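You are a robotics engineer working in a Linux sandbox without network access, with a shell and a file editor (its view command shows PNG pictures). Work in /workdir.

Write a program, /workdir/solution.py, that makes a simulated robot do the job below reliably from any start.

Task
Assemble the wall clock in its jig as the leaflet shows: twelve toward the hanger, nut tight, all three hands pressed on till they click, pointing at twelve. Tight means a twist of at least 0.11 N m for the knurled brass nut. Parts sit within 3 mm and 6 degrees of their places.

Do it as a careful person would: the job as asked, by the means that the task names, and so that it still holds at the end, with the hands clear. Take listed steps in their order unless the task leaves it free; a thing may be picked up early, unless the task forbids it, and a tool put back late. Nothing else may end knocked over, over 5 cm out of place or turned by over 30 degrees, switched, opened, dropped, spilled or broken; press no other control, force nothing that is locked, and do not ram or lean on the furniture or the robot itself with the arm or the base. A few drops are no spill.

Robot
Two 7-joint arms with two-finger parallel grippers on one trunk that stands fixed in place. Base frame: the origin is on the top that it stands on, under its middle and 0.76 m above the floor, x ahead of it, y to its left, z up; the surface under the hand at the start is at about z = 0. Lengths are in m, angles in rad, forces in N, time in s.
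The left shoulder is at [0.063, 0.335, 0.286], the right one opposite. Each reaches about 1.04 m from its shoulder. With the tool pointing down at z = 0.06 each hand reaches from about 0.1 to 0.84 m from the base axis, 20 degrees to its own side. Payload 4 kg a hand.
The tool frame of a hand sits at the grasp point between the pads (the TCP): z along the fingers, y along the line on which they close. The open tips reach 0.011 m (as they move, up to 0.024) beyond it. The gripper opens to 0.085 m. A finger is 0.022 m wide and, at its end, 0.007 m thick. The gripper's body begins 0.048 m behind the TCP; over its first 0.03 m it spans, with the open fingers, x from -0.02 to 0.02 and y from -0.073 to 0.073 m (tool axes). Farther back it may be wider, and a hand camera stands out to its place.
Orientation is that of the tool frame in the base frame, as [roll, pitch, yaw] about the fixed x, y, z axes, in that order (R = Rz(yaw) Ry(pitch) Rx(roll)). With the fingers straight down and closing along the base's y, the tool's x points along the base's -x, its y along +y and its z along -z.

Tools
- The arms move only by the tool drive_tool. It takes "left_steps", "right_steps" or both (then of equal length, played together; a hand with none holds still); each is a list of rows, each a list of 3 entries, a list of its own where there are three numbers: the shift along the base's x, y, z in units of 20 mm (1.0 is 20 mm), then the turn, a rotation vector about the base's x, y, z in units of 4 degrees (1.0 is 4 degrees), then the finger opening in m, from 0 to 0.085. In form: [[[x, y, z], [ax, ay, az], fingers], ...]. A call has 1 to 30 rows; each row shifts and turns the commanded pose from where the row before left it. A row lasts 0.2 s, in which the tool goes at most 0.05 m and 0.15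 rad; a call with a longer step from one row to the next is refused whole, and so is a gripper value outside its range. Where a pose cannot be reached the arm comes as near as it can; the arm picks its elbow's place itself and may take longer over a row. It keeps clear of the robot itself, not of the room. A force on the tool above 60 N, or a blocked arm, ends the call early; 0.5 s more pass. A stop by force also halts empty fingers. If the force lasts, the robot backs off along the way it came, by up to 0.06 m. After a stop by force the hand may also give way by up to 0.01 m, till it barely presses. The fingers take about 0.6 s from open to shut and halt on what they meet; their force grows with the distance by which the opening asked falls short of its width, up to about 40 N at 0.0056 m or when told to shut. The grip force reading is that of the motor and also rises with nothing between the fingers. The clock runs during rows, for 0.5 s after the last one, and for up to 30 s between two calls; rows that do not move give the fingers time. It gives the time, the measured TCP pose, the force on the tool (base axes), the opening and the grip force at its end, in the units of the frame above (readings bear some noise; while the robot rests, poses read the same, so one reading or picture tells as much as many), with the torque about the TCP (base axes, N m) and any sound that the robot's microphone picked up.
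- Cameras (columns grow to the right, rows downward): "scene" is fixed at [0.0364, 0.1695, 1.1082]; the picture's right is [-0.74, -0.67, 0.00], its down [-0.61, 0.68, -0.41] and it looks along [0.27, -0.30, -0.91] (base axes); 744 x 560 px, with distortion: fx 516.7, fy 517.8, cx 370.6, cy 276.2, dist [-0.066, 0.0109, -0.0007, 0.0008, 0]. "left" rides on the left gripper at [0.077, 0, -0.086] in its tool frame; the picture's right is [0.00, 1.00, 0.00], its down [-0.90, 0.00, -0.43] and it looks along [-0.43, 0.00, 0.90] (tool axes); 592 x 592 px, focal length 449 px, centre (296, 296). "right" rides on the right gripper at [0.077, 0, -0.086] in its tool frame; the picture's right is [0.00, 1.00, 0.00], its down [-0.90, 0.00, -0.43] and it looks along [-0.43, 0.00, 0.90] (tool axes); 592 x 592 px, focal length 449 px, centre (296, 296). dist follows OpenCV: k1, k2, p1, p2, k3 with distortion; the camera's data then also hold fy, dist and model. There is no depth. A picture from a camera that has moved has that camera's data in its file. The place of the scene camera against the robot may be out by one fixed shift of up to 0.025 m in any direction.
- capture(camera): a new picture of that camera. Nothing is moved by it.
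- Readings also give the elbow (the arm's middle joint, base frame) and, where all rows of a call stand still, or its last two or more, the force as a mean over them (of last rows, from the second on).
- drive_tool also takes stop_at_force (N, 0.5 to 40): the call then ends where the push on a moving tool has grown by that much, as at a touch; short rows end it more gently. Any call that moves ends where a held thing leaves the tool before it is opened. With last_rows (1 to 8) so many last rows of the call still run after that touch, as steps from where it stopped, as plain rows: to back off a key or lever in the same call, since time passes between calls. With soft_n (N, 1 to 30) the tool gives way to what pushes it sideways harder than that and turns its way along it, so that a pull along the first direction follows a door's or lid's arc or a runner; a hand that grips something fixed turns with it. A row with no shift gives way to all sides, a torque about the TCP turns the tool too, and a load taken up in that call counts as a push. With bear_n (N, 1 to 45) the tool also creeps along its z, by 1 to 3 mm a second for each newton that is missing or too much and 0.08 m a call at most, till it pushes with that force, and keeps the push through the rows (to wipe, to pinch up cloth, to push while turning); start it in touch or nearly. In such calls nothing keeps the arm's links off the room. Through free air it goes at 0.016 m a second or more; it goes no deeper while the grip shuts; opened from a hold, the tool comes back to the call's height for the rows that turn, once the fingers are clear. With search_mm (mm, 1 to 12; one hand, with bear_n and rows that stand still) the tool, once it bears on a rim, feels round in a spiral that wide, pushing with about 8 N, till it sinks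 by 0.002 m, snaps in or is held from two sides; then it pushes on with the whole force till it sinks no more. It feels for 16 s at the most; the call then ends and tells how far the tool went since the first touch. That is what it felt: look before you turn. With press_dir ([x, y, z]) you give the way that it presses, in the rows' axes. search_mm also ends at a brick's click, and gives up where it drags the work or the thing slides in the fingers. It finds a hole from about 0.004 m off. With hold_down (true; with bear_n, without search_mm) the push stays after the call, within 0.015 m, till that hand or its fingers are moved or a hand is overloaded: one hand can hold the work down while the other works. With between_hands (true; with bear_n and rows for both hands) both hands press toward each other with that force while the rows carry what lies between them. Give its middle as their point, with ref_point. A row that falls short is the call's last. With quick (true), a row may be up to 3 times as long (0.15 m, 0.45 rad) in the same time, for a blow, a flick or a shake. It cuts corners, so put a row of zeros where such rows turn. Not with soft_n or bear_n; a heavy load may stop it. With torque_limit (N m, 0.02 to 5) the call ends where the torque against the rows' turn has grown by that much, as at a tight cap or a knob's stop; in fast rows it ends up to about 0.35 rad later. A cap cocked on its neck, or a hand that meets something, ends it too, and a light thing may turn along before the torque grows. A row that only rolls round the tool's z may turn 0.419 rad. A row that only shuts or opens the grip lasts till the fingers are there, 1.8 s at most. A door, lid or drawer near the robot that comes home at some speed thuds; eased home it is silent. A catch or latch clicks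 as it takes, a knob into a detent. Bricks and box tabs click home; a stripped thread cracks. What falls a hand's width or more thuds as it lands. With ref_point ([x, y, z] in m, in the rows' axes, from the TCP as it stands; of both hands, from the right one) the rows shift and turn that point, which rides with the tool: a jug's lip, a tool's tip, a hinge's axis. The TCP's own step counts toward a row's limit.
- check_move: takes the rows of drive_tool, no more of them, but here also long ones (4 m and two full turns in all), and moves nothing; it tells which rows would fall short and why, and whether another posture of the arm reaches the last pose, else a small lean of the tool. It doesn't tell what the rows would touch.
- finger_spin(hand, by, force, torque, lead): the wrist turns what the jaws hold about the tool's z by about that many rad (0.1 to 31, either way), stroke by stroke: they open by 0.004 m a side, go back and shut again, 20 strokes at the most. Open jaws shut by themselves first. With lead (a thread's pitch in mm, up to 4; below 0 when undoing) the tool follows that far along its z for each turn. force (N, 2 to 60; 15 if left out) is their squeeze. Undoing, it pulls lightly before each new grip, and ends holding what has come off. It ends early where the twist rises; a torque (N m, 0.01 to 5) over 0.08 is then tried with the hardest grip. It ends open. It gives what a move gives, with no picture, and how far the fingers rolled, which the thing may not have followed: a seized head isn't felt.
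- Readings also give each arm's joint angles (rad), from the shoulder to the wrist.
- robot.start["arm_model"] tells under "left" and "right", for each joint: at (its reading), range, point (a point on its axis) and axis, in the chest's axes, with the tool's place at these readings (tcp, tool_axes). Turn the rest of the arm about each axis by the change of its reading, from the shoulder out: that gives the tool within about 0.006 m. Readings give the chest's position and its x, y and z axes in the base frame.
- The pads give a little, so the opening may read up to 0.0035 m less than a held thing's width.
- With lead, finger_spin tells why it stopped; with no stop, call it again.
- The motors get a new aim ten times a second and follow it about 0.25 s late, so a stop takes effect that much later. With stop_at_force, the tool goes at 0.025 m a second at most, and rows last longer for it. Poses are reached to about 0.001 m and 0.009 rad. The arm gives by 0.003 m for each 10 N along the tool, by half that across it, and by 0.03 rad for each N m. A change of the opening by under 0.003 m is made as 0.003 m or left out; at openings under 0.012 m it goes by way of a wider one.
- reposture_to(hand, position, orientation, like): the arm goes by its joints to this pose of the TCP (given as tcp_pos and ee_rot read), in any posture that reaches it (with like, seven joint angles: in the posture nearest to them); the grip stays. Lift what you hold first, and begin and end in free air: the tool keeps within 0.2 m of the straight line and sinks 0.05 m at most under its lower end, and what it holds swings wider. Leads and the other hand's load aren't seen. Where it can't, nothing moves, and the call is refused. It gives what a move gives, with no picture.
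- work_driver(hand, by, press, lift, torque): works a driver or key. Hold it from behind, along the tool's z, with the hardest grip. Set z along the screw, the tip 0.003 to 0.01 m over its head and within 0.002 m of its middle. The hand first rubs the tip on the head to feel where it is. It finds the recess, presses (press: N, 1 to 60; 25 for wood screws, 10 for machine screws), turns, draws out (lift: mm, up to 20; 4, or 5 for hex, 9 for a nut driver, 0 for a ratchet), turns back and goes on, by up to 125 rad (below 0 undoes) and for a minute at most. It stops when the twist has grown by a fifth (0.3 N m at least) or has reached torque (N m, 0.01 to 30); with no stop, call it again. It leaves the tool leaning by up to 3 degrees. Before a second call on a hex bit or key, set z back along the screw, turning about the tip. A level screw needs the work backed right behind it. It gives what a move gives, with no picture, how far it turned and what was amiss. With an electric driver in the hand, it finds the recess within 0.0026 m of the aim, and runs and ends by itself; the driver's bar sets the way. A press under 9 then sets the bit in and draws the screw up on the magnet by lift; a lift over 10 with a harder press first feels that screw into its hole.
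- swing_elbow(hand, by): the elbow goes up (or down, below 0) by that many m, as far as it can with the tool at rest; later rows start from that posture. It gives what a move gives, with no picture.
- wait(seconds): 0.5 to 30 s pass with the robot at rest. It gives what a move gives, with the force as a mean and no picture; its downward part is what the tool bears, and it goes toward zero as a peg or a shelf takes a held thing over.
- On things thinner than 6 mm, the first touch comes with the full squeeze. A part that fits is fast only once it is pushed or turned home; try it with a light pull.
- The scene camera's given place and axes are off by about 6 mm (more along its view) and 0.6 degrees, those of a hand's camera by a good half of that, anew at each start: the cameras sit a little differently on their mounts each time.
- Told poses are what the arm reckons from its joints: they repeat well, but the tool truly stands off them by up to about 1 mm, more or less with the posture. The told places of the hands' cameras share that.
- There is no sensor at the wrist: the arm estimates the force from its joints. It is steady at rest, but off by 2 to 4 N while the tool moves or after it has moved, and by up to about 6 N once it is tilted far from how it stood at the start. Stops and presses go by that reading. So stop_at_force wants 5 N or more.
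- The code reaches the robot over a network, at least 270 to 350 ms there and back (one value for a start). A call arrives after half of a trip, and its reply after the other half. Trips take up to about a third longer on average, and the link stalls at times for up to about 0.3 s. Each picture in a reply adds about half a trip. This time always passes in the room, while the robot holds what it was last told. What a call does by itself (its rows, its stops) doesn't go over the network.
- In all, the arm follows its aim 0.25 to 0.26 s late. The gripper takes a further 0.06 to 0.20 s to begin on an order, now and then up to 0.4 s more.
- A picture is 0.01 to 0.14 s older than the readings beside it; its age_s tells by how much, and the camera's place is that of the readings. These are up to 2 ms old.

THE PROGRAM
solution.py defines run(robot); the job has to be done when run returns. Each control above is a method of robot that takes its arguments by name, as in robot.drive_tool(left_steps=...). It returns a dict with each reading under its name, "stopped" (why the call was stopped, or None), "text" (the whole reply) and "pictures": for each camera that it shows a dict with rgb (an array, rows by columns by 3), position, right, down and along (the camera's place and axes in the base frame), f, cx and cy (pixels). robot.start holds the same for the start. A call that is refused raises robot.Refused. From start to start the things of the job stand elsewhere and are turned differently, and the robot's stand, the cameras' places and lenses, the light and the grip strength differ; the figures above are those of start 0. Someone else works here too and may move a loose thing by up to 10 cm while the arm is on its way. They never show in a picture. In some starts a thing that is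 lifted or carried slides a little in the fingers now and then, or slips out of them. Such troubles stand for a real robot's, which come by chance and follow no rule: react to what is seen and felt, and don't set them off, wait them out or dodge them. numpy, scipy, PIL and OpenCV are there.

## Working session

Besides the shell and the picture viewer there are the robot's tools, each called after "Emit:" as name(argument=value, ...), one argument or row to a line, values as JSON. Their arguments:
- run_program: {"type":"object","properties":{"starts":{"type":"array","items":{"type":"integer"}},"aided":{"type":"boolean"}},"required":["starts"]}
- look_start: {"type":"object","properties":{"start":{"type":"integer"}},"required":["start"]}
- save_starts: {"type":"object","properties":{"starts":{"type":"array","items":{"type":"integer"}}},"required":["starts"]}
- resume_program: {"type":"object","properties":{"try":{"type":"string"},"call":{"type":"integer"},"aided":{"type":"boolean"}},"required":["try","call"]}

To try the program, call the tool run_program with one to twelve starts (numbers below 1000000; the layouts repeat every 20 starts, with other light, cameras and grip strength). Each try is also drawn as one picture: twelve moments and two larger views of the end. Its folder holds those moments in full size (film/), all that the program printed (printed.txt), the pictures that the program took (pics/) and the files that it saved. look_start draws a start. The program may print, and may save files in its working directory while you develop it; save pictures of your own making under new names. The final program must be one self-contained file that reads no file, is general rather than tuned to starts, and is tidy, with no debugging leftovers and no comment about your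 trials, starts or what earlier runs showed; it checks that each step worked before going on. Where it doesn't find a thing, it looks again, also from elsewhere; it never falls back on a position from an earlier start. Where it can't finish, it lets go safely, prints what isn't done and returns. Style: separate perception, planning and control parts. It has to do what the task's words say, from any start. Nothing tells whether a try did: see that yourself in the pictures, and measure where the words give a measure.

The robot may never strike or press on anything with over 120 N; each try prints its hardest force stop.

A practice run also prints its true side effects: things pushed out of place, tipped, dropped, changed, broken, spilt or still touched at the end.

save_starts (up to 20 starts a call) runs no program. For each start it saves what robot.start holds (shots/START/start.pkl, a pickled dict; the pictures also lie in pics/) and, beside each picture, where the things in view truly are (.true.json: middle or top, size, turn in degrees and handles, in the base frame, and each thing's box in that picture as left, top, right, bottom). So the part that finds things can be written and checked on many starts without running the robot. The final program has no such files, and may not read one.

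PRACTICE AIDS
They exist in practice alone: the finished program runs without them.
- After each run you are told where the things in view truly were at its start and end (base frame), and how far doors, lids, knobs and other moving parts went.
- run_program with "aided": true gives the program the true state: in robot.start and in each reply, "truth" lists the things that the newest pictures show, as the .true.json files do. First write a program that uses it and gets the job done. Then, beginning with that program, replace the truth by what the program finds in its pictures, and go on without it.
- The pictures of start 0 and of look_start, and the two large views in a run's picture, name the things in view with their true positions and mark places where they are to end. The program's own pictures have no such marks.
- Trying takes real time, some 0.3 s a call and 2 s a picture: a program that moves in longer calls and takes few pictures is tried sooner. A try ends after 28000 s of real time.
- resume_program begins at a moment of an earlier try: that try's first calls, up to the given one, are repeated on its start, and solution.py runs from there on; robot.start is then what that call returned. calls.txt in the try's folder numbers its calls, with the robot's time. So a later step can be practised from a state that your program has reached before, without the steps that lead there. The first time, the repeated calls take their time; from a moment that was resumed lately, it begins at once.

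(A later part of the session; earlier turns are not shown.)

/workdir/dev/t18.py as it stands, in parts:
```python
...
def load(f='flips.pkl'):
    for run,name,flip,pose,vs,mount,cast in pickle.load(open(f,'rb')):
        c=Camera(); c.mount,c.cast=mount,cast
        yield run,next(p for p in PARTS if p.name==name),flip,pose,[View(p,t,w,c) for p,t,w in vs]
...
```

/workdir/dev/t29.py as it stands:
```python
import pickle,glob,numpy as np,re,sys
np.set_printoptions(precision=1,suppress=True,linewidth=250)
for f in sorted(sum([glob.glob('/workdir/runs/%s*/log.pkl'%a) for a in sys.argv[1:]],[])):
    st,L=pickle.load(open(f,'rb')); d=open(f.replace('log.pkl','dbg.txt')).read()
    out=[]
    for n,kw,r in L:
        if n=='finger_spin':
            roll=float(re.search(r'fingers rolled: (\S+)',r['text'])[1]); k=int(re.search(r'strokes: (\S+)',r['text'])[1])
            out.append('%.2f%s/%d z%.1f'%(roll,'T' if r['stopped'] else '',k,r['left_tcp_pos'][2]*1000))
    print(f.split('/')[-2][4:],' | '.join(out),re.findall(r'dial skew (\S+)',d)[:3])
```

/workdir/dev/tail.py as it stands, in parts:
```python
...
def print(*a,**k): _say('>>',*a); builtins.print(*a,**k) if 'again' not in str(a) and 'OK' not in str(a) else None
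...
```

```bash
cd /workdir; cat src/d_planning.py
```

```text
# ======================================================================================
# Planning: where to look from, how to grip, which way to go
# ======================================================================================

HEADING_RANGE = (-25 * DEGREE, 215 * DEGREE)    # what the wrist reaches with the elbow at ease
DIAL_LEAD = 2 * DEGREE                          # the dial creeps back by about this as the nut is run down
CORNER_PITCH = 20 * DEGREE                      # level pads ride over a thin ring that lies flat; their corners don't


def tool_pose(place, bearing, lean=(0.0, 0.0)):
    """The tool pointing down, turned by a bearing, then leant about the base's x and y."""
    return shift(*place) @ turn(*lean) @ turn(z=bearing) @ DOWN


def lean_of(axis):
    """The turn about x and y that brings the vertical onto an axis."""
    return unit(np.cross(UP, axis))[:2] * np.arccos(np.clip(axis[2], -1, 1))


def bearing_and_lean(tool):
    lean = lean_of(-tool[:3, 2])
    middle = np.mean(HEADING_RANGE)
    return middle + wrapped(heading(turn(*-lean) @ tool @ DOWN) - middle), lean


def within_reach(tool):
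    wrist = apply(tool, WRIST)
    return (HEADING_RANGE[0] <= bearing_and_lean(tool)[0] <= HEADING_RANGE[1]
            and WRIST_REACH[0] < np.linalg.norm(wrist - SHOULDER) < WRIST_REACH[1]
            and np.linalg.norm((wrist - OTHER_SHOULDER)[:2]) > 135)


def drawn_within_reach(tool):
    """The tool moved toward the shoulder, at its height, till the arm needn't stretch for it."""
    while np.linalg.norm(apply(tool, WRIST) - SHOULDER) > WRIST_REACH[1]:
        tool = shift(*5 * unit(SHOULDER - tool[:3, 3])[:2]) @ tool
    return tool


class Scene:
    """Where things are believed to be. A part that is held or lost has no pose."""

    def __init__(self, movement):
        self.board = movement
        self.movement = movement
        self.poses = {}
        self.last_seen = {}

    def lose(self, part, place):
        self.poses.pop(part, None)
        self.last_seen[part] = np.array(place)

    def seat(self, part):
        """Where a part is to be put; the hands point midway between the hanger and the dial's twelve."""
        angle = self.skew(DIAL) / 2 if part.kind == "hand" else DIAL_LEAD * (not self.mounted(NUT))
        return self.movement @ shift(z=part.seat) @ turn(z=angle)

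    def move_all(self, change):
        self.board, self.movement = change @ self.board, change @ self.movement
        self.poses = {part: change @ pose for part, pose in self.poses.items()}

    def intrusion(self, tool):
        """The shift that keeps the hand and the wrist off the furniture beyond the board and off the trunk."""
        hull = apply(tool, HAND_HULL)
        x, y, _ = apply(inverse(self.board), hull).T
        beyond = (x - np.where(y < -270, 140, 175)).max()
        return shift(x=-beyond if beyond > 0 else max(0.0, 80 - hull[:, 0].min()))

    def has_room_for(self, tool):
        return within_reach(tool) and self.intrusion(tool)[0, 3] == 0

    def on_shaft(self, pose):
        x, y, z = apply(inverse(self.movement), pose[:3, 3])
        return np.hypot(x, y) < 2.5 and z < SHAFT_TOP and tilt(pose) < 25 * DEGREE

    def on_dial(self, pose):
        x, y, z = apply(inverse(self.movement), pose[:3, 3])
        return self.mounted(DIAL) and np.hypot(x, y) < 70 and z > DIAL.seat

    def mounted(self, part):
        return part in self.poses and self.on_shaft(self.poses[part])

    def rise(self, part):
        """How far a part is above its seat."""
        return (self.poses[part] - self.movement)[2, 3] - part.seat

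    def skew(self, part):
        """How far a part is turned from the hanger."""
        return wrapped(heading(self.poses[part]) - heading(self.movement))

    def twist(self, part):
        """How far a part is turned from its seat."""
        return 0.0 if part.kind == "ring" else wrapped(heading(self.poses[part]) - heading(self.seat(part)))

    def stack_height(self):
        """How far up the shaft is covered, over the board."""
        return max([GASKET.seat] + [part.seat + self.rise(part) + (5 if part is DIAL else part.height)
                                    for part in PARTS if self.mounted(part)])

    def relief(self, without=None):
        return Relief(self, without)


class Relief:
    """A map of how high things stand on and round the board."""
    HALF = np.array([260, 460])

    def __init__(self, scene, without):
        self.to_board = inverse(scene.board)
        self.widened = {}
        self.heights = np.full(2 * self.HALF + 1, -BOARD_TOP, np.float32)
        x, y = np.indices(self.heights.shape) - self.HALF[:, None, None]
        blocks = [((0, 0), BOARD_HALF, 0), ((0, 0), (37, 37), 14), ((0, 0), (28, 28), 17), ((40, 0), (15, 9), 17)]
        posts = [((0, 0), 4, 36), ((0, 0), 2.6, 42), ((0, 0), 1.8, SHAFT_TOP)]
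        for part in PARTS:
            posts += [(part.peg[:2], part.foot, part.peg[2]), (part.peg[:2], 2.5 if part.kind == "hand" else 4, 19)]
            if part.kind == "hand":
                blocks.append(((part.peg[0] + 25, part.peg[1]), (3, 8), 18.5))
        areas = [((abs(x - a) <= dx) & (abs(y - b) <= dy), top) for (a, b), (dx, dy), top in blocks]
        areas += [(np.hypot(x - a, y - b) <= radius, top) for (a, b), radius, top in posts]
        for area, top in areas:
            self.heights[area] = np.maximum(self.heights[area], top)
        for part, pose in scene.poses.items():
            if part is not without:
                cells, tops = self.cells(apply(pose, part.shape.skin))
                np.maximum.at(self.heights, cells, tops)

    def cells(self, points):
        local = apply(self.to_board, points)
        return tuple(np.clip(np.rint(local[:, :2]).astype(int) + self.HALF, 0, 2 * self.HALF).T), local[:, 2]

    def overlap(self, points, margin):
        """How far the points have to rise to clear all that lies within a margin beside them."""
        if margin not in self.widened:
            disc = cv2.getStructuringElement(cv2.MORPH_ELLIPSE, (2 * margin + 1,) * 2)
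            self.widened[margin] = cv2.dilate(self.heights, disc)
        cells, heights = self.cells(points)
        return float((self.widened[margin][cells] - heights).max())

    def floor(self, place):
        return place[2] + self.overlap(np.array([place]), 0)

    def sinkage(self, part, pose):
        """How deep a part at a pose would lie in what is under it; below zero it would float."""
        skin = part.shape.skin
        return self.overlap(apply(pose, skin[np.hypot(*skin[:, :2].T) > 6]), 0)


def viewpoint(camera, target, height, bearing, slant):
    """The upright tool pose whose camera sees a target from a height, so far off the vertical."""
    tool = tool_pose((0, 0, 0), bearing)
    eye = target + apply(turn(z=bearing), (-height * np.tan(slant), 0, height))
    return shift(*(eye - apply(tool, camera.mount[:3, 3]))) @ tool


def search_areas(scene, part, spot, bearing):
    """The squares round a spot in which to look for a part: middles, at its likely height, and half widths."""
    relief, areas = scene.relief(without=part), []
    for x, y in [(0, 0)] if part is DIAL else itertools.product((-45, 45), (-90, 0, 90)):
        centre = apply(turn(z=bearing), (x, y, 0)) + spot
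        centre[2] = BOARD_TOP + 10 if relief.floor(centre) > BOARD_TOP - 1 else 10
        areas.append((centre, 110 if part is DIAL else 50))
    if part is not DIAL and DIAL in scene.poses and np.linalg.norm(scene.poses[DIAL][:3, 3] - spot) < 170:
        areas.append((apply(scene.poses[DIAL], (0, 0, 8)), 70))
    return areas


def plan_route(start, goal, points, relief, margin, via=(), low=False):
    """Tool poses, a short step apart, that take the given points over everything on the way.

    A low route stays just over what is under it, so that nothing carried can fall far.
    """
    states = [np.r_[tool[:3, 3], np.hstack(bearing_and_lean(tool))] for tool in (start, goal)]
    corners = np.array([states[0][:2], *via, states[1][:2]])
    along = np.r_[0, np.cumsum(np.linalg.norm(np.diff(corners, axis=0), axis=1) + 1e-6)]
    spacing = 1.7 * margin
    change = states[1] - states[0]
    count = int(np.ceil(max(along[-1] / spacing, np.linalg.norm(change[3:]) / 0.12, 1)))
    path = []
    for share in np.linspace(0, 1, count + 1):
        state = states[0] + share * change
        place = [np.interp(share * along[-1], along, corners[:, k]) for k in (0, 1)]
        path.append(tool_pose((*place, state[2]), state[3], state[4:]))
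    straight = np.array([pose[2, 3] for pose in path])
    heights = straight + [relief.overlap(apply(pose, points), margin) + min(margin, 11) for pose in path]
    heights = np.maximum(heights, np.r_[straight[0], straight[1:-1] * (not low), straight[-1]])
    apart = np.abs(np.subtract.outer(range(count + 1), range(count + 1)))
    heights = (heights - spacing * np.maximum(apart - 1, 0)).max(1)
    return [shift(z=z - pose[2, 3]) @ pose for pose, z in zip(path, heights)] + [goal]


def lane(scene, part, place):
    """Corners that lead a part from the pegs to the jig along the free strip between the pegs."""
    y = apply(inverse(scene.board), place)[1]
    if part is DIAL or y > -125:
        return []
    x = -22 if part.kind == "hand" else 20
    return list(apply(scene.board, [(x, y + 8, 0), (x, -112, 0)])[:, :2])


def turning_path(scene, tool, angle):
    """Tool poses that turn what the tool holds about the shaft."""
    angles = np.linspace(0, angle, int(abs(angle) / (2 * DEGREE)) + 2)[1:]
    return [scene.movement @ turn(z=a) @ inverse(scene.movement) @ tool for a in angles]


def nut_grip(scene, angle):
    """The tool round the nut, so far up and wound back that it turns it by an angle clear of the washer."""
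    rise = NUT.bite + 1.5 + finger_reach(NUT.width) + max(angle, 0) / (2 * np.pi) * THREAD_PITCH
    return tool_pose(apply(scene.seat(NUT), (0, 0, rise)), (180 if angle > 0 else 20) * DEGREE)


def mounting_pose(scene, part, held):
    """The tool pose that puts a held part on its seat, or None if that grip doesn't allow it.

    A ring may be turned in any way, and so may the dial if need be: it is straightened later.
    """
    seat = scene.seat(part)
    tool = seat @ inverse(held)
    bearing, lean = bearing_and_lean(tool)
    askew = np.linalg.norm(lean) > (15 if part.kind == "hand" else 33) * DEGREE
    if askew or part.kind == "hand" and abs(held[0, 3]) > 11:
        return None
    turned = [seat @ turn(z=way * DEGREE - bearing) @ inverse(held) for way in range(0, 181, 30)]
    tools = {"hand": [tool], "dial": [tool, *turned], "ring": turned}[part.kind]
    return next(filter(scene.has_room_for, tools), None)


@dataclass
class Grasp:
    tool: np.ndarray
    width: float            # of what lies between the pads
    spare: float            # how far the tool may stay higher and still grip
    cost: float
    site: np.ndarray        # the point of the part that comes between the pads
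    by_faces: bool = False
    by_touch: bool = False  # the fingertips are to slide on what the part lies on
    opening: float = FULL_OPENING


def rim_grasps(part, pose):
    """Grips across the dial's rim."""
    pitches = np.array([0, -15, 15, -30, 30]) * DEGREE
    for angle, flip, pitch in itertools.product(np.arange(0, 360, 15) * DEGREE, (0, np.pi), pitches):
        rim = pose @ turn(z=angle) @ shift(0, -RIM_RADIUS, part.bite + 11 * abs(pitch))
        tool = rim @ turn(z=flip) @ turn(y=pitch) @ DOWN @ shift(z=-finger_reach(part.width))
        cost = 2 * abs(wrapped(angle + flip)) + flip + 0.1 * (rim[2, 3] < pose[2, 3]) + 20 * abs(pitch)
        yield Grasp(tool, part.width, 3.0, cost, apply(turn(z=angle), (0, -RIM_RADIUS, 9)))


def pinch_grasps(part, pose):
    """Grips on a ring or a hand: across its wall or its blade or, where it stands on edge, by its faces."""
    axis, blade = pose[:3, 2] * np.sign(pose[2, 2]), pose[:3, 0]
    leans = [np.zeros(2)]
    if 8 * DEGREE < np.arccos(min(axis[2], 1)) < 50 * DEGREE:
        leans.append(unit(lean_of(axis)) * min(np.linalg.norm(lean_of(axis)), 30 * DEGREE))
    first = heading(pose) if part.kind == "hand" else 0.0
    sites = [(0, part.width)] + [(17, 5), (27, 5)] * (part.kind == "hand")
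    for lean, k, (x, width) in itertools.product(leans, range(36), sites):
        frame = tool_pose((0, 0, 0), first + k * 10 * DEGREE, lean)
        across = abs(frame[:3, 1] @ axis)
        by_faces = across > np.cos(35 * DEGREE)
        crossed = part.kind == "hand" and abs(frame[:3, 1] @ blade) > np.sin(12 * DEGREE)
        if crossed or not (by_faces or across < np.sin(18 * DEGREE)):
            continue
        site = np.array([x, 0, 5 if x else part.height / 2])
        holds = [(offset, 0.0) for offset in (0, 3.5, -3.5, 7, -7)]
        if by_faces:
            width, depth, spare = (2 if x else part.height), 1.0, 0.25 * width
        elif x:
            depth, spare = 3.0, 2.0
        else:
            depth, spare = part.height / 2 - part.bite, part.height - part.bite - 3
            holds += [(-8.5, -CORNER_PITCH), (8.5, CORNER_PITCH)]
        for offset, pitch in holds:
            tool = (shift(*apply(pose, site)) @ frame @ shift(z=depth) @ turn(y=pitch)
                    @ shift(offset, 0, -finger_reach(width)))
            cost = (0.5 * abs(bearing_and_lean(frame)[0]) + 0.25 * abs(offset) + 10 * across * (not by_faces)
                    + 4 * np.linalg.norm(lean) + 0.2 * x)
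            if pitch and part.height < 4:
                yield Grasp(tool, width, spare + 3.4, cost, site, by_touch=True)
            else:
                yield Grasp(tool, width, spare, cost + 10 * abs(pitch), site, by_faces)


def gripped(grasp, pose):
    """The part's pose in the tool's frame once the pads have squared and centred it."""
    held = inverse(grasp.tool) @ pose
    site, axis = apply(held, grasp.site), held[:3, 2]
    squared = np.sign(axis[1]) * np.eye(3)[1] if grasp.by_faces else unit(axis * (1, 0, 1))
    held = turn(*unit(np.cross(axis, squared)) * np.arccos(min(axis @ squared, 1))) @ held
    return shift(*(site * (1, 0, 1) - apply(held, grasp.site))) @ held


def plan_grasp(scene, part, pose, failed=()):
    """The best grip that clears everything round a part and differs from those that failed."""
    relief = scene.relief(without=part)
    options = [g for g in (rim_grasps if part is DIAL else pinch_grasps)(part, pose) if scene.has_room_for(g.tool)]
    for grasp in options:
        held = gripped(grasp, pose)
        if mounting_pose(scene, part, held) is None:
            grasp.cost += 4 if plan_handover(part, held) else 8
        if grasp.by_touch and scene.on_dial(pose):  # the dial tips: both fingers are to be as far from its middle
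            grasp.cost += 20 * abs(grasp.tool[:2, 1] @ unit((pose - scene.movement)[:2, 3]))
        differences = [step_between(other, grasp.tool) * (1, 1, 1, 15, 15, 15) for other in failed]
        grasp.cost += sum(3 for difference in differences if np.linalg.norm(difference) < 3)
    best = None
    for grasp in sorted(options, key=lambda g: g.cost):
        if best and best.cost <= grasp.cost:
            break
        for gap, margin, cost in [(7, 3, 0), (4, 2, 1), (2.5, 1, 3), (2, 0, 7)]:
            opening = max(grasp.width + 2 * gap, 13.0)
            sweep = (opening - grasp.width) / 2 - margin
            points = apply(grasp.tool @ shift(z=finger_reach(grasp.width) - finger_reach(opening)),
                           gripper_points(opening, sweep))
            rise = max(0.0, relief.overlap(points, margin) + 0.2)
            cost += grasp.cost + 0.5 * rise
            if rise <= grasp.spare and (best is None or cost < best.cost):
                best = replace(grasp, tool=shift(z=rise) @ grasp.tool, spare=grasp.spare - rise,
                               cost=cost, opening=opening)
    return best


def drag_ways(relief, part, pose):
    """The shifts that slide a part over what it lies on, those that leave most room round it first."""
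    body, ways = apply(pose, part.shape.skin[::3]), []
    body[:, 2] += np.clip(relief.overlap(body, 0), 0, 3)
    hub = apply(pose, (0, 0, part.height / 2))
    for direction in at_height(circle(1)[:-1:3], 0):
        allowed = max(relief.overlap(body, 0), 0)
        for length in range(3, 52, 3):
            climb, end = relief.overlap(body + length * direction, 0), hub + length * direction
            if climb > allowed + 1 or relief.floor(end) < min(relief.floor(hub), hub[2]) - 25:
                break
            allowed = min(allowed, max(climb, 0))
            if length % 12 == 0 and climb <= 1:
                low = np.array([(*end[:2], relief.floor(end) + 2)])
                room = sum(relief.overlap(low, margin) < 0 for margin in range(8, 33, 4))
                ways.append((0.03 * length - room, length * direction))
    return [way for _, way in sorted(ways, key=lambda entry: entry[0])]


def plan_drag(scene, part, pose):
    """Where the shut fingers are to press on a part, and the shift that drags it into the open; or None."""
    relief, whole = scene.relief(without=part), scene.relief()
    fingers, presses = gripper_points(0), []
    sites = apply(pose, part.shape.core[::max(1, len(part.shape.core) // 12)])
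    for site, bearing, offset in itertools.product(sites, np.arange(0, 180, 30) * DEGREE, (0, -8, 8)):
        tool = tool_pose(site, bearing) @ shift(offset, 0, -finger_reach(0))
        tool = shift(z=whole.overlap(apply(tool, fingers), 0)) @ tool
        clearance = -relief.overlap(apply(tool, fingers), 2)
        if clearance > 0.9 and scene.has_room_for(tool):
            presses.append((0.05 * np.linalg.norm((tool - pose)[:2, 3]) - min(clearance, 4), tool))
    presses.sort(key=lambda entry: entry[0])
    for way in drag_ways(relief, part, pose):
        for _, tool in presses:
            if all(relief.overlap(apply(tool, fingers) + share * way, 2) < -0.5 for share in np.linspace(0.1, 1, 10)):
                return tool, way
    return None


def plan_set_down(scene, part, held, tool, opening):
    """The tool pose that lays a held part on a free spot, so that it settles flat and straight."""
    def awkwardness(frame):
        lying = frame @ held
        askew = 0 if part.kind == "ring" else abs(wrapped(heading(lying) - heading(scene.board)))
        slope = {"ring": min(tilt(lying), np.pi - tilt(lying)), "dial": tilt(lying),
                 "hand": abs(np.arcsin(np.clip(lying[2, 0], -1, 1)))}[part.kind]
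        bearing, lean = bearing_and_lean(frame)
        roomy = scene.has_room_for(shift(*apply(scene.board, (0, -100, 30))) @ frame)
        return 4 * max(slope - 35 * DEGREE, 0) + askew + 0.2 * abs(bearing) + np.linalg.norm(lean) + 100 * (not roomy)

    leans = np.r_[[(0, 0)], circle(15 * DEGREE)[:-1:4], circle(30 * DEGREE)[:-1:4]]
    bearings = np.arange(-20, 211, 10) * DEGREE
    frame = min((tool_pose((0, 0, 0), b, lean) for b in bearings for lean in leans), key=awkwardness)
    load = apply(frame @ held, part.shape.skin[::5])
    points = np.r_[apply(frame, gripper_points(opening)), load]
    relief = scene.relief()

    def resting(spot):
        place = apply(scene.board, (*spot, 0)) - load.mean(0) * (1, 1, 0)
        return shift(*place) @ shift(z=relief.overlap(points + place, 2)) @ frame

    def unfitness(pose):
        crowding = sum(relief.overlap(points + pose[:3, 3], margin) > 1 for margin in (8, 14, 20))
        fall = abs(pose[2, 3] + load[:, 2].min() - BOARD_TOP)
        return 10 * fall + 100 * crowding + 0.2 * np.linalg.norm(pose[:2, 3] - tool[:2, 3])

    poses = map(resting, itertools.product(range(-50, 51, 5), range(-260, 261, 10)))
    return min(filter(scene.has_room_for, poses), key=unfitness, default=None)


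@dataclass
class Handover:
    """How a clock hand is turned over: the helper takes its blade, rolls it, and gives it back."""
    offer: np.ndarray       # the working tool as it offers the hand
    helping: np.ndarray     # the helping tool on the blade, at the middle of its wrist's range
    rolls: tuple            # of that tool about its z, before and after
    upright: np.ndarray     # the hand's pose after that
    retake: np.ndarray      # the working tool as it takes the hub again


def plan_handover(part, held):
    """For a clock hand that is held rolled over, by its hub, with the blade away from the camera; else None."""
    angle = np.arctan2(-held[2, 1], -held[2, 2])
    if part.kind != "hand" or held[0, 0] > -np.cos(15 * DEGREE) or abs(held[0, 3]) > 11 or abs(angle) < 40 * DEGREE:
        return None
    blade = shift(318, 25, 135) @ turn(z=-100 * DEGREE) @ turn(y=-45 * DEGREE)
    helping = blade @ shift(19 + max(held[0, 3], 0) + finger_reach(0)) @ turn(y=-np.pi / 2) @ turn(z=np.pi)
    if angle > 150 * DEGREE:    # rolling so far the other way swings the helper's elbow toward the wall
        angle -= 2 * np.pi
    last = np.copysign(np.pi / 2, angle)
    offered, upright = (blade @ turn(x=roll) @ shift(z=-BLADE_HEIGHT) for roll in (angle, 0))
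    retake = upright @ shift(z=finger_reach(part.width) - 4) @ DOWN
    return Handover(offered @ inverse(held), helping, (last - angle, last), upright, retake)
```

```bash
cd /workdir; cat src/a_head.py src/b_things.py
```

```text
"""Assemble the wall clock in its jig with the left arm.

Lengths are in mm and angles in rad; a pose is a 4 x 4 matrix in the base frame.
The file has five parts: the things, perception, planning, control and the job.
"""
import itertools
import re
from contextlib import suppress
from dataclasses import dataclass, replace

import cv2
import numpy as np
from scipy.optimize import least_squares
from scipy.spatial.transform import Rotation

DEGREE = np.pi / 180
UP = np.array([0.0, 0.0, 1.0])


class Trouble(Exception):
    """The job cannot go on."""


def shift(x=0.0, y=0.0, z=0.0):
    pose = np.eye(4)
    pose[:3, 3] = x, y, z
    return pose


def turn(x=0.0, y=0.0, z=0.0):
    pose = np.eye(4)
    pose[:3, :3] = Rotation.from_rotvec([x, y, z]).as_matrix()
    return pose


def inverse(pose):
    return np.linalg.inv(pose)


def apply(pose, points):
    return np.asarray(points, float) @ pose[:3, :3].T + pose[:3, 3]


def unit(vectors):
    return vectors / (np.linalg.norm(vectors, axis=-1, keepdims=True) + 1e-12)


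def nudged(pose, step):
    """The pose shifted by step[:3] and turned about its own origin by step[3:], in base axes."""
    moved = turn(*step[3:]) @ pose
    moved[:3, 3] = pose[:3, 3] + step[:3]
    return moved


def step_between(start, end):
    """The step that nudges one pose into the other."""
    spin = Rotation.from_matrix(end[:3, :3] @ start[:3, :3].T).as_rotvec()
    return np.r_[end[:3, 3] - start[:3, 3], spin]


def heading(pose):
    return np.arctan2(pose[1, 0], pose[0, 0])


def tilt(pose):
    return np.arccos(np.clip(pose[2, 2], -1, 1))


def wrapped(angle):
    return (angle + np.pi) % (2 * np.pi) - np.pi


def level(pose):
    """The pose set upright, with its place and heading kept."""
    return shift(*pose[:3, 3]) @ turn(z=heading(pose))


# ======================================================================================
# The things: shapes of the parts, the board and the gripper
# ======================================================================================

def circle(radius, start=0.0, end=2 * np.pi):
    angles = np.linspace(start, end, 49)
    return radius * np.c_[np.cos(angles), np.sin(angles)]


def rectangle(half_x, half_y):
    return np.array([(1, -1), (1, 1), (-1, 1), (-1, -1), (1, -1)]) * (half_x, half_y)


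def mirrored(half):
    """An anticlockwise outline, from the (x, half width) pairs of one side."""
    half = np.array(half, float)
    return np.r_[half * (1, -1), half[::-1]]


def inside(outline, spacing):
    """A grid of the points within an outline."""
    low, high = outline.min(0), outline.max(0)
    grid = itertools.product(*[np.arange(a, b + 1e-6, spacing) for a, b in zip(low, high)])
    contour = outline.astype(np.float32)
    return np.array([p for p in grid if cv2.pointPolygonTest(contour, p, False) >= 0])


def at_height(points, z):
    return np.c_[points, np.full(len(points), float(z))]


class Shape:
    """A rigid thing as the edges that show in a picture, and points that show its colour."""

    def __init__(self, colour=None, spacing=1.0):
        self.colour = colour
        self.spacing = spacing
        self.edges = np.zeros((0, 13))      # point, run, normals of its two faces, convex or not
        self.rings = np.zeros((0, 4))       # radius, height, radial and axial part of the normal
        self.core = np.zeros((0, 3))        # points within the thing
        self.skin = np.zeros((0, 3))        # points that cover it densely
        self.underside = None               # a mark that shows only when it lies upside down

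    def edge(self, outline, z, facing=1, wall=0, convex=True):
        """Add an edge round a flat face; its wall looks outward (1), inward (-1) or isn't there."""
        along = np.r_[0, np.cumsum(np.linalg.norm(np.diff(outline, axis=0), axis=1))]
        marks = np.linspace(0, along[-1], int(np.ceil(along[-1] / self.spacing)) + 1)
        line = at_height(np.c_[np.interp(marks, along, outline[:, 0]),
                               np.interp(marks, along, outline[:, 1])], z)
        runs = np.diff(line, axis=0)
        faces = np.tile(facing * UP, (len(runs), 1))
        walls = wall * unit(np.cross(runs, UP)) if wall else faces
        rows = np.c_[line[:-1] + runs / 2, runs, faces, walls, np.full(len(runs), convex)]
        self.edges = np.r_[self.edges, rows]
        return self

    def plate(self, outline, low, high):
        self.edge(outline, high, 1, 1).edge(outline, low, -1, 1)
        cover = inside(outline, 0.7)
        self.skin = np.r_[self.skin, at_height(cover, low), at_height(cover, high)]
        return self

    def round(self, profile):
        """Add a smooth surface round the z axis, from (radius, height) pairs going up."""
        profile = np.array(profile, float)
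        runs = np.diff(profile, axis=0)
        self.rings = np.r_[self.rings, np.c_[profile[:-1] + runs / 2, runs[:, 1], -runs[:, 0]]]
        return self

    def tube(self, radius, low, high):
        return self.round([(radius, z) for z in np.linspace(low, high, int(high - low) + 1)])

    def hole(self, radius, low, high):
        wall = -1 if high - low < radius else 0
        return self.edge(circle(radius), high, 1, wall).edge(circle(radius), low, -1, wall)

    def coloured(self, points):
        self.core = np.r_[self.core, points]
        return self

    def contour(self, eye):
        """The edges seen from a point in the shape's frame: points, runs, how clearly they show."""
        sight = eye - self.edges[:, :3]
        seen = sum(((self.edges[:, k:k + 3] * sight).sum(1) > 0).astype(int) for k in (6, 9))
        crease = (self.edges[:, 6:9] != self.edges[:, 9:12]).any(1)
        clearness = np.where(seen == 2, np.where(crease, 0.3, 1.0), seen * self.edges[:, 12])
        parts = [np.c_[self.edges[:, :6], clearness][clearness > 0]]
        radius, z, outward, upward = self.rings.T
        cosine = (radius * outward - (eye[2] - z) * upward) / (np.hypot(*eye[:2]) * outward + 1e-9)
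        for side in (-1, 1):
            angle = np.arctan2(eye[1], eye[0]) + side * np.arccos(np.clip(cosine, -1, 1))
            c, s = np.cos(angle), np.sin(angle)
            points = np.c_[radius * c, radius * s, z]
            rays = unit(eye - points)
            across = unit(np.cross(np.c_[outward * c, outward * s, upward], rays))
            length = np.abs((np.c_[-upward * c, -upward * s, outward] * across).sum(1))
            runs = across * np.maximum(length, 0.1)[:, None]
            parts.append(np.c_[points, runs, np.ones(len(z))][np.abs(cosine) < 1])
        rows = np.concatenate(parts)
        return rows[:, :3], rows[:, 3:6], rows[:, 6]


def ring_shape(colour, radius, low, high):
    shape = Shape(colour).plate(circle(radius), low, high).tube(radius, low, high)
    shape.skin[shape.skin[:, 2] == low, 2] = 0
    return shape.hole(4.3, low, high).coloured(at_height(circle(radius / 2 + 2.15), (low + high) / 2))


def hand_shape(colour, blade, bore, domed=False):
    """A hand along x: a blade on a hub whose bore is countersunk below, and open or domed over above."""
    shape = Shape(colour).plate(mirrored(blade), 4.5, 5.8)
    shape.edge(circle(7), 0, -1, 1).edge(circle(bore + 1.3), 0, -1).edge(circle(bore), 1.3, -1)
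    shape.underside = Shape(colour, 0.5).edge(circle(bore + 1.3), 0, -1)
    shape.coloured(at_height(circle(4.8)[::3], 3)).coloured([(x, 0, 5) for x in np.arange(8, blade[-1][0] - 6, 1.5)])
    cover = inside(circle(7), 0.7)
    shape.skin = np.r_[shape.skin, at_height(cover, 0), at_height(cover, 6)]
    if domed:
        dome = [(7 * np.cos(a), 4.5 + 3.8 * np.sin(a)) for a in np.linspace(0, 1.4, 30)]
        return shape.tube(7, 0, 4.5).round(dome)
    gap = np.arcsin(blade[0][1] / 7)
    return shape.edge(circle(7, gap, 2 * np.pi - gap), 6, 1, 1).tube(7, 0, 6).edge(circle(bore), 6)


def dial_shape():
    """The dial's rim and hole; its twelve lies along x. The print is learnt from pictures."""
    shape = Shape("ivory").edge(circle(4.3), 5)
    shape.spacing = 2.5
    shape.edge(circle(75), 12.2, 1, 1).edge(circle(75), 0, -1, 1)
    shape.edge(circle(69.9), 12.2, 1, -1).edge(circle(69.9), 5, 1, -1, convex=False)
    cover = inside(circle(75), 0.7)
    shape.skin = np.r_[np.c_[cover, np.where(np.hypot(*cover.T) > 69.5, 14, 5)], at_height(cover[::7], 0)]
    return shape.coloured(at_height(np.r_[circle(30), circle(48), circle(66)], 5))


def twelve_mark_shape():
    """The black triangle under the dial's twelve."""
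    outline = np.array([(34.9, -6.3), (46.8, 0), (34.9, 6.3), (34.9, -6.3)])
    return Shape("grey").edge(outline, 5).coloured(at_height(circle(2) + (39, 0), 5))


def board_shape():
    return Shape(spacing=6).edge(rectangle(*BOARD_HALF), 0, 1, 1)


def shaft_shape(above=0.0):
    """The stepped shaft as far as it stands free; heights count from the top of the board."""
    shape = Shape(spacing=0.6)
    for radius, low, high in [(4, 17, 33), (2.55, 36, 41), (1.7, 42, 47), (0.95, 48, 51)]:
        if high > above + 1:
            shape.tube(radius, max(low, above), high).edge(circle(radius), max(low, above), 1, 1, convex=False)
    return shape


def movement_shape(body):
    """The movement's shaft on the z axis and its hanger along x, with or without its body."""
    shape = shaft_shape()
    shape.colour, shape.spacing = "grey", 1.5
    if body:
        shape.edge(rectangle(28, 28), 14)
    end = circle(9, -np.pi / 2, np.pi / 2) + (45.7, 0)
    shape.edge(np.r_[[(25.5, -9)], end, [(25.5, 9), (25.5, -9)]], 17)
    shape.edge(circle(3.25) + (45.8, 0), 17)
    return shape.coloured(at_height(np.r_[circle(15), circle(22)], 17))


@dataclass(eq=False)
class Part:
    """A loose part. Its origin is the middle of its hole, on its underside."""
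    name: str
    kind: str
    shape: Shape
    width: float            # across, where it is gripped
    height: float           # of the wall that is gripped
    bite: float             # the fingertips' best height over its underside
    peg: tuple              # where it waits, in the board's frame
    foot: float             # radius of that peg's foot
    seat: float             # height of its underside over the board once it is on the shaft
    slack: float            # it is on the shaft when it gets within this of its seat

    def middle(self, pose):
        return apply(pose, self.shape.core).mean(0)

    def turned_over(self, pose):
        return pose @ shift(z=self.height) @ turn(x=np.pi)


HOUR_BLADE = [(6, 3.5), (23.5, 3.1), (28.8, 7.5), (42, 0)]
MINUTE_BLADE = [(6.5, 2.8), (36, 2.2), (43.8, 5.2), (63, 0)]
SECOND_BLADE = [(6.7, 2.1), (64, 1.1)]
RIM_RADIUS = 71.4           # from the dial's middle to that of two flat pads across its rim
BLADE_HEIGHT = 5.15         # of a blade's middle over the underside of its hub

GASKET = Part("gasket", "ring", ring_shape("grey", 16, 0, 3), 32, 3, -2, (52, -135, 12), 9.5, 17, 6)
DIAL = Part("dial", "dial", dial_shape(), 6, 14, 6, (0, 200, 10), 31, 20, 6)
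WASHER = Part("washer", "ring", ring_shape("grey", 11.1, 0.5, 1.5), 22, 2, -2.5, (52, -200, 12), 7, 25, 6)
NUT = Part("nut", "ring", ring_shape("yellow", 10, 0, 8), 20, 8, 2, (52, -262, 10), 7, 27, 8)
HOUR = Part("hour hand", "hand", hand_shape("grey", HOUR_BLADE, 2.8), 14, 6, 1.4, (-62, -135, 14), 5, 36, 5)
MINUTE = Part("minute hand", "hand", hand_shape("yellow", MINUTE_BLADE, 1.8), 14, 6, 1.4, (-62, -199, 14), 5, 42, 5)
SECOND = Part("second hand", "hand", hand_shape("red", SECOND_BLADE, 1.1, True), 14, 6, 1.4, (-62, -262, 14), 5, 48, 2.7)
PARTS = [GASKET, DIAL, WASHER, NUT, HOUR, MINUTE, SECOND]

BOARD_TOP = 40.0
BOARD_HALF = (90, 300)
SHAFT_TOP = 52.0
THREAD_PITCH = 1.0

FULL_OPENING = 85.0
SHOULDER = np.array([63.0, 335.0, 286.0])
OTHER_SHOULDER = SHOULDER * (1, -1, 1)
WRIST = np.array([0.0, 0.0, -310.0])    # in the tool's frame
WRIST_REACH = (255.0, 725.0)            # from the shoulder, with the elbow folded and stretched
DOWN = np.diag([-1.0, 1.0, -1.0, 1.0])
CAMERA_MOUNT = shift(77, 0, -86.4) @ turn(y=-25.48 * DEGREE) @ turn(z=np.pi / 2)
HAND_HULL = np.array([*itertools.product((-20, 20), (-73, 73), [-60]), *itertools.product([105], (-45, 45), (-70, -110)),
                      *at_height(circle(50)[::4], -150), *at_height(circle(55)[::4], -340)])


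def finger_reach(opening):
    """How far the fingertips stand beyond the tool's origin; they swing forward as they close."""
    return np.sqrt(57.5 ** 2 - (opening / 2 - 5.5) ** 2) - 33.6


def gripper_points(opening, sweep=0.0):
    """Points on the gripper's underside, with the room that each finger sweeps as it closes."""
    pad = itertools.product(np.linspace(-11, 11, 12), np.linspace(-sweep, 7, 6), [0])
    sides = itertools.product((-11, 11), (0, 7), range(3, 40, 4))
    rib = [(x, min(7 + 2.6 * rise, 12.5 + 0.5 * rise), rise + 1.5)
           for x in (-8, -4, 0, 4, 8) for rise in (1, *range(2, 41, 3))]
    links = itertools.product(range(-20, 21, 10), range(0, 41, 8), [42])
    x, out, rise = np.array([*pad, *sides, *rib, *links]).T
    finger = np.c_[x, out + opening / 2, finger_reach(opening) - rise]
    camera = list(itertools.product((55, 100), (-45, 0, 45), [-70]))
    return np.r_[finger, finger * (1, -1, 1), camera]
```

```bash
cd /workdir; python - <<'E'
import pickle,re
st,L=pickle.load(open('runs/037_start705/log.pkl','rb'))
for i,(n,kw,r) in enumerate(L):
    if n=='finger_spin':
        print([ (k,r[k]) for k in r if not k.startswith(('left','right','chest','text'))]); break
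for run in ('704','705','706'):
  st,L=pickle.load(open('runs/037_start%s/log.pkl'%run,'rb'))
  print(run,'max finger force',max(r.get('left_finger_force',0) for n,kw,r in L if isinstance(r,dict)))
  for i,(n,kw,r) in enumerate(L):
    if n=='finger_spin':
        print('  %.2f -> %.2f/%d %s  z %.1f -> %.1f  w %.1f'%(kw['by'],r['fingers rolled'],r['strokes'],(r['stopped'] or '')[:12],L[i-1][2]['left_tcp_pos'][2]*1000,r['left_tcp_pos'][2]*1000,r['left_width']*1000))
E
python dev/t29.py 024 035; grep "SPIN\|dial skew" runs/037_start70[46]/dbg.txt | cut -c14-200
```

```text
[('stopped', None), ('clock', 278.8), ('fingers rolled', 12.566), ('strokes', 5), ('truth', [{'name': 'rubber gasket', 'centre': [0.305, 0.13, 0.059], 'size': [0.032, 0.032, 0.003], 'yaw': -90.0, 'tilt': 0, 'foot_top_z': [0.057, 0.06]}, {'name': 'berry clock dial', 'centre': [0.305, 0.13, 0.067], 'size': [0.15, 0.15, 0.014], 'yaw': -88.0, 'tilt': 0, 'foot_top_z': [0.06, 0.074]}, {'name': 'steel washer', 'centre': [0.305, 0.13, 0.066], 'size': [0.022, 0.022, 0.002], 'yaw': -90.0, 'tilt': 0, 'foot_top_z': [0.065, 0.067]}, {'name': 'knurled brass nut', 'centre': [0.305, 0.13, 0.075], 'size': [0.02, 0.02, 0.008], 'yaw': -89.0, 'tilt': 0, 'foot_top_z': [0.071, 0.079]}, {'name': 'hour hand', 'centre': [0.261, -0.005, 0.057], 'size': [0.015, 0.049, 0.006], 'yaw': -90.0, 'tilt': 0, 'foot_top_z': [0.054, 0.06]}, {'name': 'minute hand', 'centre': [0.271, -0.069, 0.057], 'size': [0.014, 0.07, 0.006], 'yaw': -90.0, 'tilt': 0, 'foot_top_z': [0.054, 0.06]}, {'name': 'second hand', 'centre': [0.271, -0.132, 0.058], 'size': [0.014, 0.071, 0.008], 'yaw': -90.0, 'tilt': 0, 'foot_top_z': [0.054, 0.062]}, {'name': 'clock movement', 'centre': [0.318, 0.13, 0.066], 'size': [0.056, 0.082, 0.052], 'yaw': -91.0, 'tilt': 0, 'foot_top_z':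 [0.04, 0.092]}, {'name': 'clock work board', 'centre': [0.305, 0.13, 0.03], 'size': [0.6, 0.18, 0.059], 'yaw': -90.0, 'tilt': 0, 'foot_top_z': [0.0, 0.059]}, {'name': 'drying box door', 'centre': [0.501, -0.076, 0.127], 'handles': [[0.46, -0.186, 0.127]], 'moves': 'turns', 'axis': [0.0, 0.0, -1.0], 'pivot': [0.496, 0.068, 0.016], 'now': 0.0, 'shut_open': [0.0, 110.0]}, {'name': 'leaflet', 'centre': [0.63, -0.115, 0.373], 'size': [0.42, 0.193, 0.265], 'yaw': -90.0, 'tilt': 0, 'foot_top_z': [0.24, 0.505]}, {'name': 'mixing cup', 'centre': [0.432, 0.508, 0.035], 'size': [0.068, 0.066, 0.07], 'yaw': -90.0, 'tilt': 0, 'foot_top_z': [0.0, 0.07]}, {'name': 'drying box knob', 'centre': [0.494, -0.254, 0.08], 'handles': [[0.49, -0.254, 0.08]], 'moves': 'turns', 'axis': [1.0, 0.0, 0.0], 'pivot': [0.51, -0.254, 0.08], 'now': -35.0, 'shut_open': [-35.0, 35.0]}, {'name': 'bead bowl', 'centre': [0.55, 0.49, 0.023], 'size': [0.11, 0.107, 0.046], 'yaw': -90.0, 'tilt': 0, 'foot_top_z': [0.0, 0.046]}, {'name': 'press ram', 'centre': [0.72, 0.3, 0.101], 'moves': 'slides', 'axis': [0.0, 0.0, -1.0], 'now': 0.0, 'shut_open': [0.0, 0.036]}, {'name': 'press plate', 'centre': [0.72, 0.3, 0.069], 'moves': 'slides', 'axis': [0.0, 0.0, 1.0], 'now': -0.0, 'shut_open': [0.0, 0.014]}]), ('pictures', {})]
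704 max finger force 45.4
  12.57 -> 12.57/5   z 96.4 -> 96.0  w 29.6
  12.57 -> 12.57/5   z 95.7 -> 94.3  w 29.6
  4.32 -> 4.33/2   z 95.8 -> 95.6  w 29.6
  9.50 -> 8.41/5 the twist at  z 96.0 -> 95.0  w 30.4
  0.60 -> 0.04/2 the twist at  z 96.1 -> 96.0  w 30.8
  0.60 -> 0.04/2 the twist at  z 94.2 -> 94.2  w 29.6
705 max finger force 26.2
  12.57 -> 12.57/5   z 96.8 -> 95.2  w 30.9
  12.57 -> 12.57/5   z 95.3 -> 94.3  w 30.9
  10.77 -> 10.77/4   z 95.5 -> 94.7  w 30.9
  -1.57 -> -1.57/2   z 95.2 -> 95.7  w 30.9
  9.95 -> 3.11/3 the twist at  z 95.8 -> 95.7  w 30.9
  0.60 -> 0.59/2   z 93.1 -> 92.7  w 31.3
  9.15 -> 9.15/4   z 96.2 -> 100.3  w 12.9
  6.28 -> 0.37/2 the twist at  z 96.1 -> 95.9  w 30.9
  0.60 -> 0.59/2   z 94.7 -> 94.5  w 31.3
  5.48 -> 0.85/2 the twist at  z 96.0 -> 95.8  w 30.9
  0.60 -> 0.59/2   z 95.1 -> 95.2  w 31.3
  4.68 -> 1.73/2 the grip shu  z 95.8 -> 99.3  w 4.8
  6.28 -> 4.73/3 the grip shu  z 95.7 -> 99.6  w 4.8
  -1.57 -> -1.57/2   z 95.1 -> 95.0  w 31.3
  6.28 -> 4.73/3 the grip shu  z 95.6 -> 99.7  w 4.8
  -1.57 -> -1.57/2   z 95.1 -> 95.2  w 31.3
  6.28 -> 4.71/2 the grip shu  z 95.4 -> 99.6  w 4.8
  -1.57 -> -1.57/2   z 95.1 -> 95.0  w 31.3
  6.28 -> 6.28/3   z 96.0 -> 101.0  w 12.9
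706 max finger force 40.6
  12.57 -> 12.57/5   z 96.6 -> 95.3  w 29.7
  12.57 -> 12.57/5   z 95.6 -> 94.0  w 29.7
  9.85 -> 9.84/4   z 95.7 -> 94.8  w 29.7
  -1.57 -> -1.57/2   z 95.1 -> 95.5  w 30.8
  12.57 -> 4.61/3 the twist at  z 95.7 -> 94.8  w 30.8
  0.60 -> 0.04/2 the twist at  z 92.5 -> 92.4  w 30.1
  0.60 -> 0.04/2 the twist at  z 94.6 -> 94.5  w 29.7
start312 12.57/5 z94.1 | 12.57/6 z93.1 | 12.57/5 z93.6 | 0.21T/2 z93.0 | 0.04T/2 z93.6 | 0.04T/2 z93.0 []
start313 12.57/5 z93.0 | 12.57/5 z93.4 | 12.57/7 z93.3 | 0.30T/2 z93.5 | 0.37T/2 z93.2 | 0.04T/2 z93.3 []
start314 12.57/5 z94.7 | 12.57/5 z93.2 | 12.57/6 z91.4 | 0.21T/2 z93.8 | 0.45T/2 z93.6 | 0.42T/2 z93.7 []
start315 12.57/5 z93.6 | 12.57/6 z92.2 | 12.57/5 z94.6 | 0.04T/2 z93.9 | 0.04T/2 z93.1 | 0.04T/2 z93.0 []
start316 12.57/5 z93.2 | 12.57/5 z94.0 | 12.57/6 z92.0 | 0.21T/2 z94.5 | 0.04T/2 z93.5 | 0.04T/2 z94.3 []
start317 12.57/5 z94.2 | 12.57/5 z94.1 | 12.57/6 z92.8 | 0.21T/2 z94.7 | 0.04T/2 z93.7 | 0.04T/2 z93.6 []
start318 12.57/5 z93.5 | 12.57/5 z94.1 | 12.57/5 z93.0 | 0.30T/2 z93.1 | 0.04T/2 z92.9 | 0.04T/2 z93.7 []
start319 12.57/5 z93.8 | 12.57/5 z93.5 | 12.57/6 z91.4 | 0.19T/2 z96.0 | 0.04T/2 z94.5 | 0.04T/2 z94.1 []
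start320 12.57/5 z93.9 | 12.57/5 z94.8 | 12.57/5 z92.6 | 0.31T/2 z94.7 | 0.04T/2 z93.2 | 0.04T/2 z93.2 | -3.14/2 z94.2 | 2.65T/3 z94.5 | 0.04T/2 z92.9 | 0.04T/2 z93.5 []
start321 12.57/5 z93.8 | 12.57/5 z95.0 | 12.57/6 z93.3 | 0.14T/2 z94.1 | 0.04T/2 z93.2 | 0.04T/2 z93.4 []
start322 12.57/5 z94.2 | 12.57/5 z96.0 | 12.57/6 z93.7 | 0.19T/2 z95.3 | 0.04T/2 z93.5 | 0.04T/2 z93.2 []
start323 12.57/5 z93.6 | 12.57/6 z92.0 | 12.57/5 z93.7 | 0.19T/2 z94.1 | 0.42T/2 z93.9 | 0.42T/2 z93.2 []
start700 12.57/5 z93.8 | 12.57/6 z92.4 | 12.57/5 z93.8 | 0.16T/2 z93.4 | 0.04T/2 z93.6 | 0.04T/2 z93.2 ['2.2']
start701 12.57/5 z94.5 | 12.57/6 z93.1 | 12.57/5 z93.8 | 0.31T/2 z93.6 | 0.14T/2 z93.8 | 0.38T/2 z93.7 ['2.3', '-1.6', '-2.6']
start702 12.57/5 z94.1 | 12.57/5 z94.9 | 12.57/6 z92.5 | 0.30T/2 z94.1 | 0.02T/2 z93.5 | 0.04T/2 z92.8 ['2.2', '-1.0', '-1.9']
start703 12.57/5 z93.0 | 12.57/6 z91.3 | 12.57/5 z93.1 | 0.21T/2 z92.5 | 0.38T/2 z93.3 | 0.38T/2 z93.6 ['2.4', '1.4', '0.5']
start704 12.57/5 z94.1 | 12.57/5 z93.1 | 12.57/5 z94.2 | 0.16T/2 z94.0 | 0.04T/2 z92.6 | 0.04T/2 z93.6 ['1.7', '-0.0']
start705 12.57/5 z93.0 | 12.57/6 z92.3 | 12.57/5 z93.3 | 0.49T/2 z93.9 | 0.31T/2 z93.1 | 0.42T/2 z93.2 ['2.0', '0.3', '-0.7']
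start706 12.57/5 z93.5 | 12.57/5 z93.8 | 12.57/5 z93.4 | 0.04T/2 z93.5 | 0.04T/2 z93.7 | 0.04T/2 z93.2 ['1.9']
start707 12.57/5 z93.7 | 12.57/6 z93.1 | 12.57/5 z92.1 | 0.17T/2 z92.6 | 0.04T/2 z92.4 | 0.04T/2 z93.6 ['2.1', '1.2', '0.1']
start708 12.57/5 z93.6 | 12.57/6 z92.7 | 12.57/5 z94.6 | 0.19T/2 z94.4 | 0.04T/2 z93.1 | 0.04T/2 z93.7 ['2.1', '1.3']
start709 12.57/5 z93.7 | 12.57/5 z94.3 | 12.57/5 z93.1 | 0.31T/2 z92.8 | 0.42T/2 z93.8 | 0.38T/2 z93.4 ['2.2', '3.8']
start710 12.57/5 z93.1 | 10.77T/6 z91.1 | 0.59/1 z92.9 | 12.57/5 z93.8 | 1.26T/3 z92.4 | 0.04T/2 z94.5 | 0.04T/2 z93.3 | -0.21T/2 z93.3 ['2.4', '-8.7', '-10.5']
start711 12.57/5 z94.4 | 12.57/6 z91.3 | 12.57/5 z93.7 | 0.56T/2 z93.0 | 0.42T/2 z93.3 | 0.04T/2 z93.7 ['2.3', '0.7', '-0.4']
t704/dbg.txt:[146 c75 p24]  dial skew 1.9  TRUE [256. 129.] z60 h2 t0
t704/dbg.txt:[292 c123 p37] SPIN 12.57 0.21 False (['12.566', '5'], None) nut yaw -90.0 z [0.071, 0.079] dial -89.0 mov -91.0
t704/dbg.txt:[359 c131 p38] SPIN 12.57 0.21 False (['12.566', '5'], None) nut yaw -89.0 z [0.069, 0.077] dial -88.0 mov -90.0
t704/dbg.txt:[389 c139 p39] SPIN 4.32 0.21 False (['4.328', '2'], None) nut yaw 23.0 z [0.068, 0.076] dial -88.0 mov -90.0
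t704/dbg.txt:[474 c157 p44] SPIN 9.50 0.21 True (['8.412', '5'], None) nut yaw -109.0 z [0.067, 0.075] dial -87.0 mov -89.0
t704/dbg.txt:[504 c165 p45] SPIN 0.60 0.21 True (['0.035', '2'], None) nut yaw -119.0 z [0.067, 0.075] dial -87.0 mov -89.0
t704/dbg.txt:[524 c172 p46] SPIN 0.60 0.21 True (['0.035', '2'], None) nut yaw -123.0 z [0.067, 0.075] dial -87.0 mov -89.0
t704/dbg.txt:[534 c177 p48]  dial skew 3.0  TRUE [255. 130.] z60 h3 t0
t704/dbg.txt:[863 c328 p87]  dial skew 1.9  TRUE [256. 130.] z60 h2 t0
t706/dbg.txt:[139 c76 p24]  dial skew 1.9  TRUE [255. 129.] z60 h2 t0
t706/dbg.txt:[283 c123 p37] SPIN 12.57 0.21 False (['12.566', '5'], None) nut yaw -89.0 z [0.071, 0.079] dial -90.0 mov -90.0
t706/dbg.txt:[352 c131 p38] SPIN 12.57 0.21 False (['12.566', '5'], None) nut yaw -89.0 z [0.069, 0.077] dial -92.0 mov -90.0
t706/dbg.txt:[406 c139 p39] SPIN 9.85 0.21 False (['9.844', '4'], None) nut yaw 67.0 z [0.067, 0.075] dial -94.0 mov -91.0
t706/dbg.txt:[417 c144 p41]  dial skew -4.1  TRUE [255. 130.] z60 h-4 t0
t706/dbg.txt:[451 c157 p44] SPIN -1.57 0.42 False (['-1.571', '2'], None) nut yaw 158.0 z [0.068, 0.076] dial -94.0 mov -90.0
t706/dbg.txt:[483 c175 p49]  dial skew -0.1  TRUE [254. 131.] z60 h0 t0
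t706/dbg.txt:[516 c182 p50] SPIN 12.57 0.21 True (['4.608', '3'], None) nut yaw -115.0 z [0.067, 0.075] dial -89.0 mov -89.0
t706/dbg.txt:[546 c190 p51] SPIN 0.60 0.21 True (['0.035', '2'], None) nut yaw -121.0 z [0.067, 0.075] dial -89.0 mov -89.0
t706/dbg.txt:[565 c197 p52] SPIN 0.60 0.21 True (['0.035', '2'], None) nut yaw -122.0 z [0.067, 0.075] dial -89.0 mov -89.0
t706/dbg.txt:[576 c202 p54]  dial skew 0.8  TRUE [255. 131.] z60 h1 t0
t706/dbg.txt:[616 c223 p60]  dial skew -0.2  TRUE [254. 131.] z60 h0 t0
t706/dbg.txt:[746 c292 p77]  dial skew -1.1  TRUE [255. 131.] z60 h-1 t0
t706/dbg.txt:[769 c305 p80]  dial skew -0.2  TRUE [254. 130.] z60 h0 t0
```

```bash
cd /workdir; cat dev/ed.py; cat dev/mk.sh; sed -n 268,286p src/f_job.py; grep -n "fastened" src/*.py dev/*.py | cut -c1-150
```

```text
B,C,P,K,J=['/workdir/src/%s.py'%n for n in ('b_things','c_perception','d_planning','e_control','f_job')]
def sub(f,a,b):
    s=open(f).read(); assert s.count(a)==1,(f,a,s.count(a)); open(f,'w').write(s.replace(a,b))
def between(f,a,b,new):
    s=open(f).read(); i=s.index(a); j=s.index(b,i) if b else len(s); open(f,'w').write(s[:i]+new+s[j:])
#!/bin/bash
cd /workdir
if [ "$1" = final ]; then cat src/*.py > solution.py; else cat src/*.py dev/tail.py $@ dev/hooks.py > solution.py; fi
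python -m py_compile solution.py && wc -l solution.py
    held: np.ndarray        # its pose in the tool's frame
    width: float

    def points(self):
        """Points on it and on the gripper, in the tool's frame."""
        skin = self.part.shape.skin[::11 if self.part is DIAL else 3]
        return np.r_[gripper_points(self.width), apply(self.held, skin)]


class Assembler:
    """Carries out the leaflet's steps."""

    def __init__(self, robot):
        self.arm = WorkingArm(robot)
        self.helper = HelpingArm(robot)
        self.eyes = Lookout(self.arm)
        self.load = None
        self.failed_grasps = []
        self.fastened = set()   # the nut once it is tight, and the hands that have clicked
src/f_job.py:286:        self.fastened = set()   # the nut once it is tight, and the hands that have clicked
src/f_job.py:326:            (self.fastened.discard if sounds[-1] == "pop" else self.fastened.add)(part)
src/f_job.py:327:        return part in self.fastened
src/f_job.py:331:        scene, fastened = self.scene, part in self.fastened
src/f_job.py:333:        if not scene.mounted(part) or not fastened and scene.rise(part) > (part.slack if needs_fastening else 2.5):
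src/f_job.py:338:        if abs(scene.twist(DIAL if part is NUT else part)) > (3.5 if fastened else 2.5) * DEGREE:
src/f_job.py:340:        if needs_fastening and not (fastened and seated):
src/f_job.py:432:        self.fastened.discard(part)
src/f_job.py:552:        if abs(angle) > 20 * DEGREE and part not in self.fastened and self.scene.stack_height() < part.seat + 9:
src/f_job.py:581:        self.fastened.discard(NUT)
src/f_job.py:589:        if nut in self.fastened:
src/f_job.py:598:            self.fastened.add(nut)
dev/e3.py:30:            (self.fastened.discard if sounds[-1] == "pop" else self.fastened.add)(part)
dev/e3.py:31:        return part in self.fastened
dev/e3.py:38:        if abs(angle) > 20 * DEGREE and part not in self.fastened and self.scene.stack_height() < part.seat + 9:
dev/e3.py:48:        if nut in self.fastened:
dev/e3.py:68:        self.fastened.discard(NUT)
dev/e3.py:75:        if nut in self.fastened:
dev/e3.py:84:            self.fastened.add(nut)
dev/e4.py:56:        scene, fastened = self.scene, part in self.fastened
dev/e4.py:58:        if not scene.mounted(part) or not fastened and scene.rise(part) > (part.slack if needs_fastening else 2.5):
dev/e4.py:63:        if abs(scene.twist(DIAL if part is NUT else part)) > (3.5 if fastened else 2.5) * DEGREE:
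dev/e4.py:65:        if needs_fastening and not (fastened and seated):
dev/e4.py:146:        if nut in self.fastened:
dev/x_mix.py:9:        s.tighten_nut=lambda nut:(s.fastened.add(nut),setattr(NUT,'seat',33))
```

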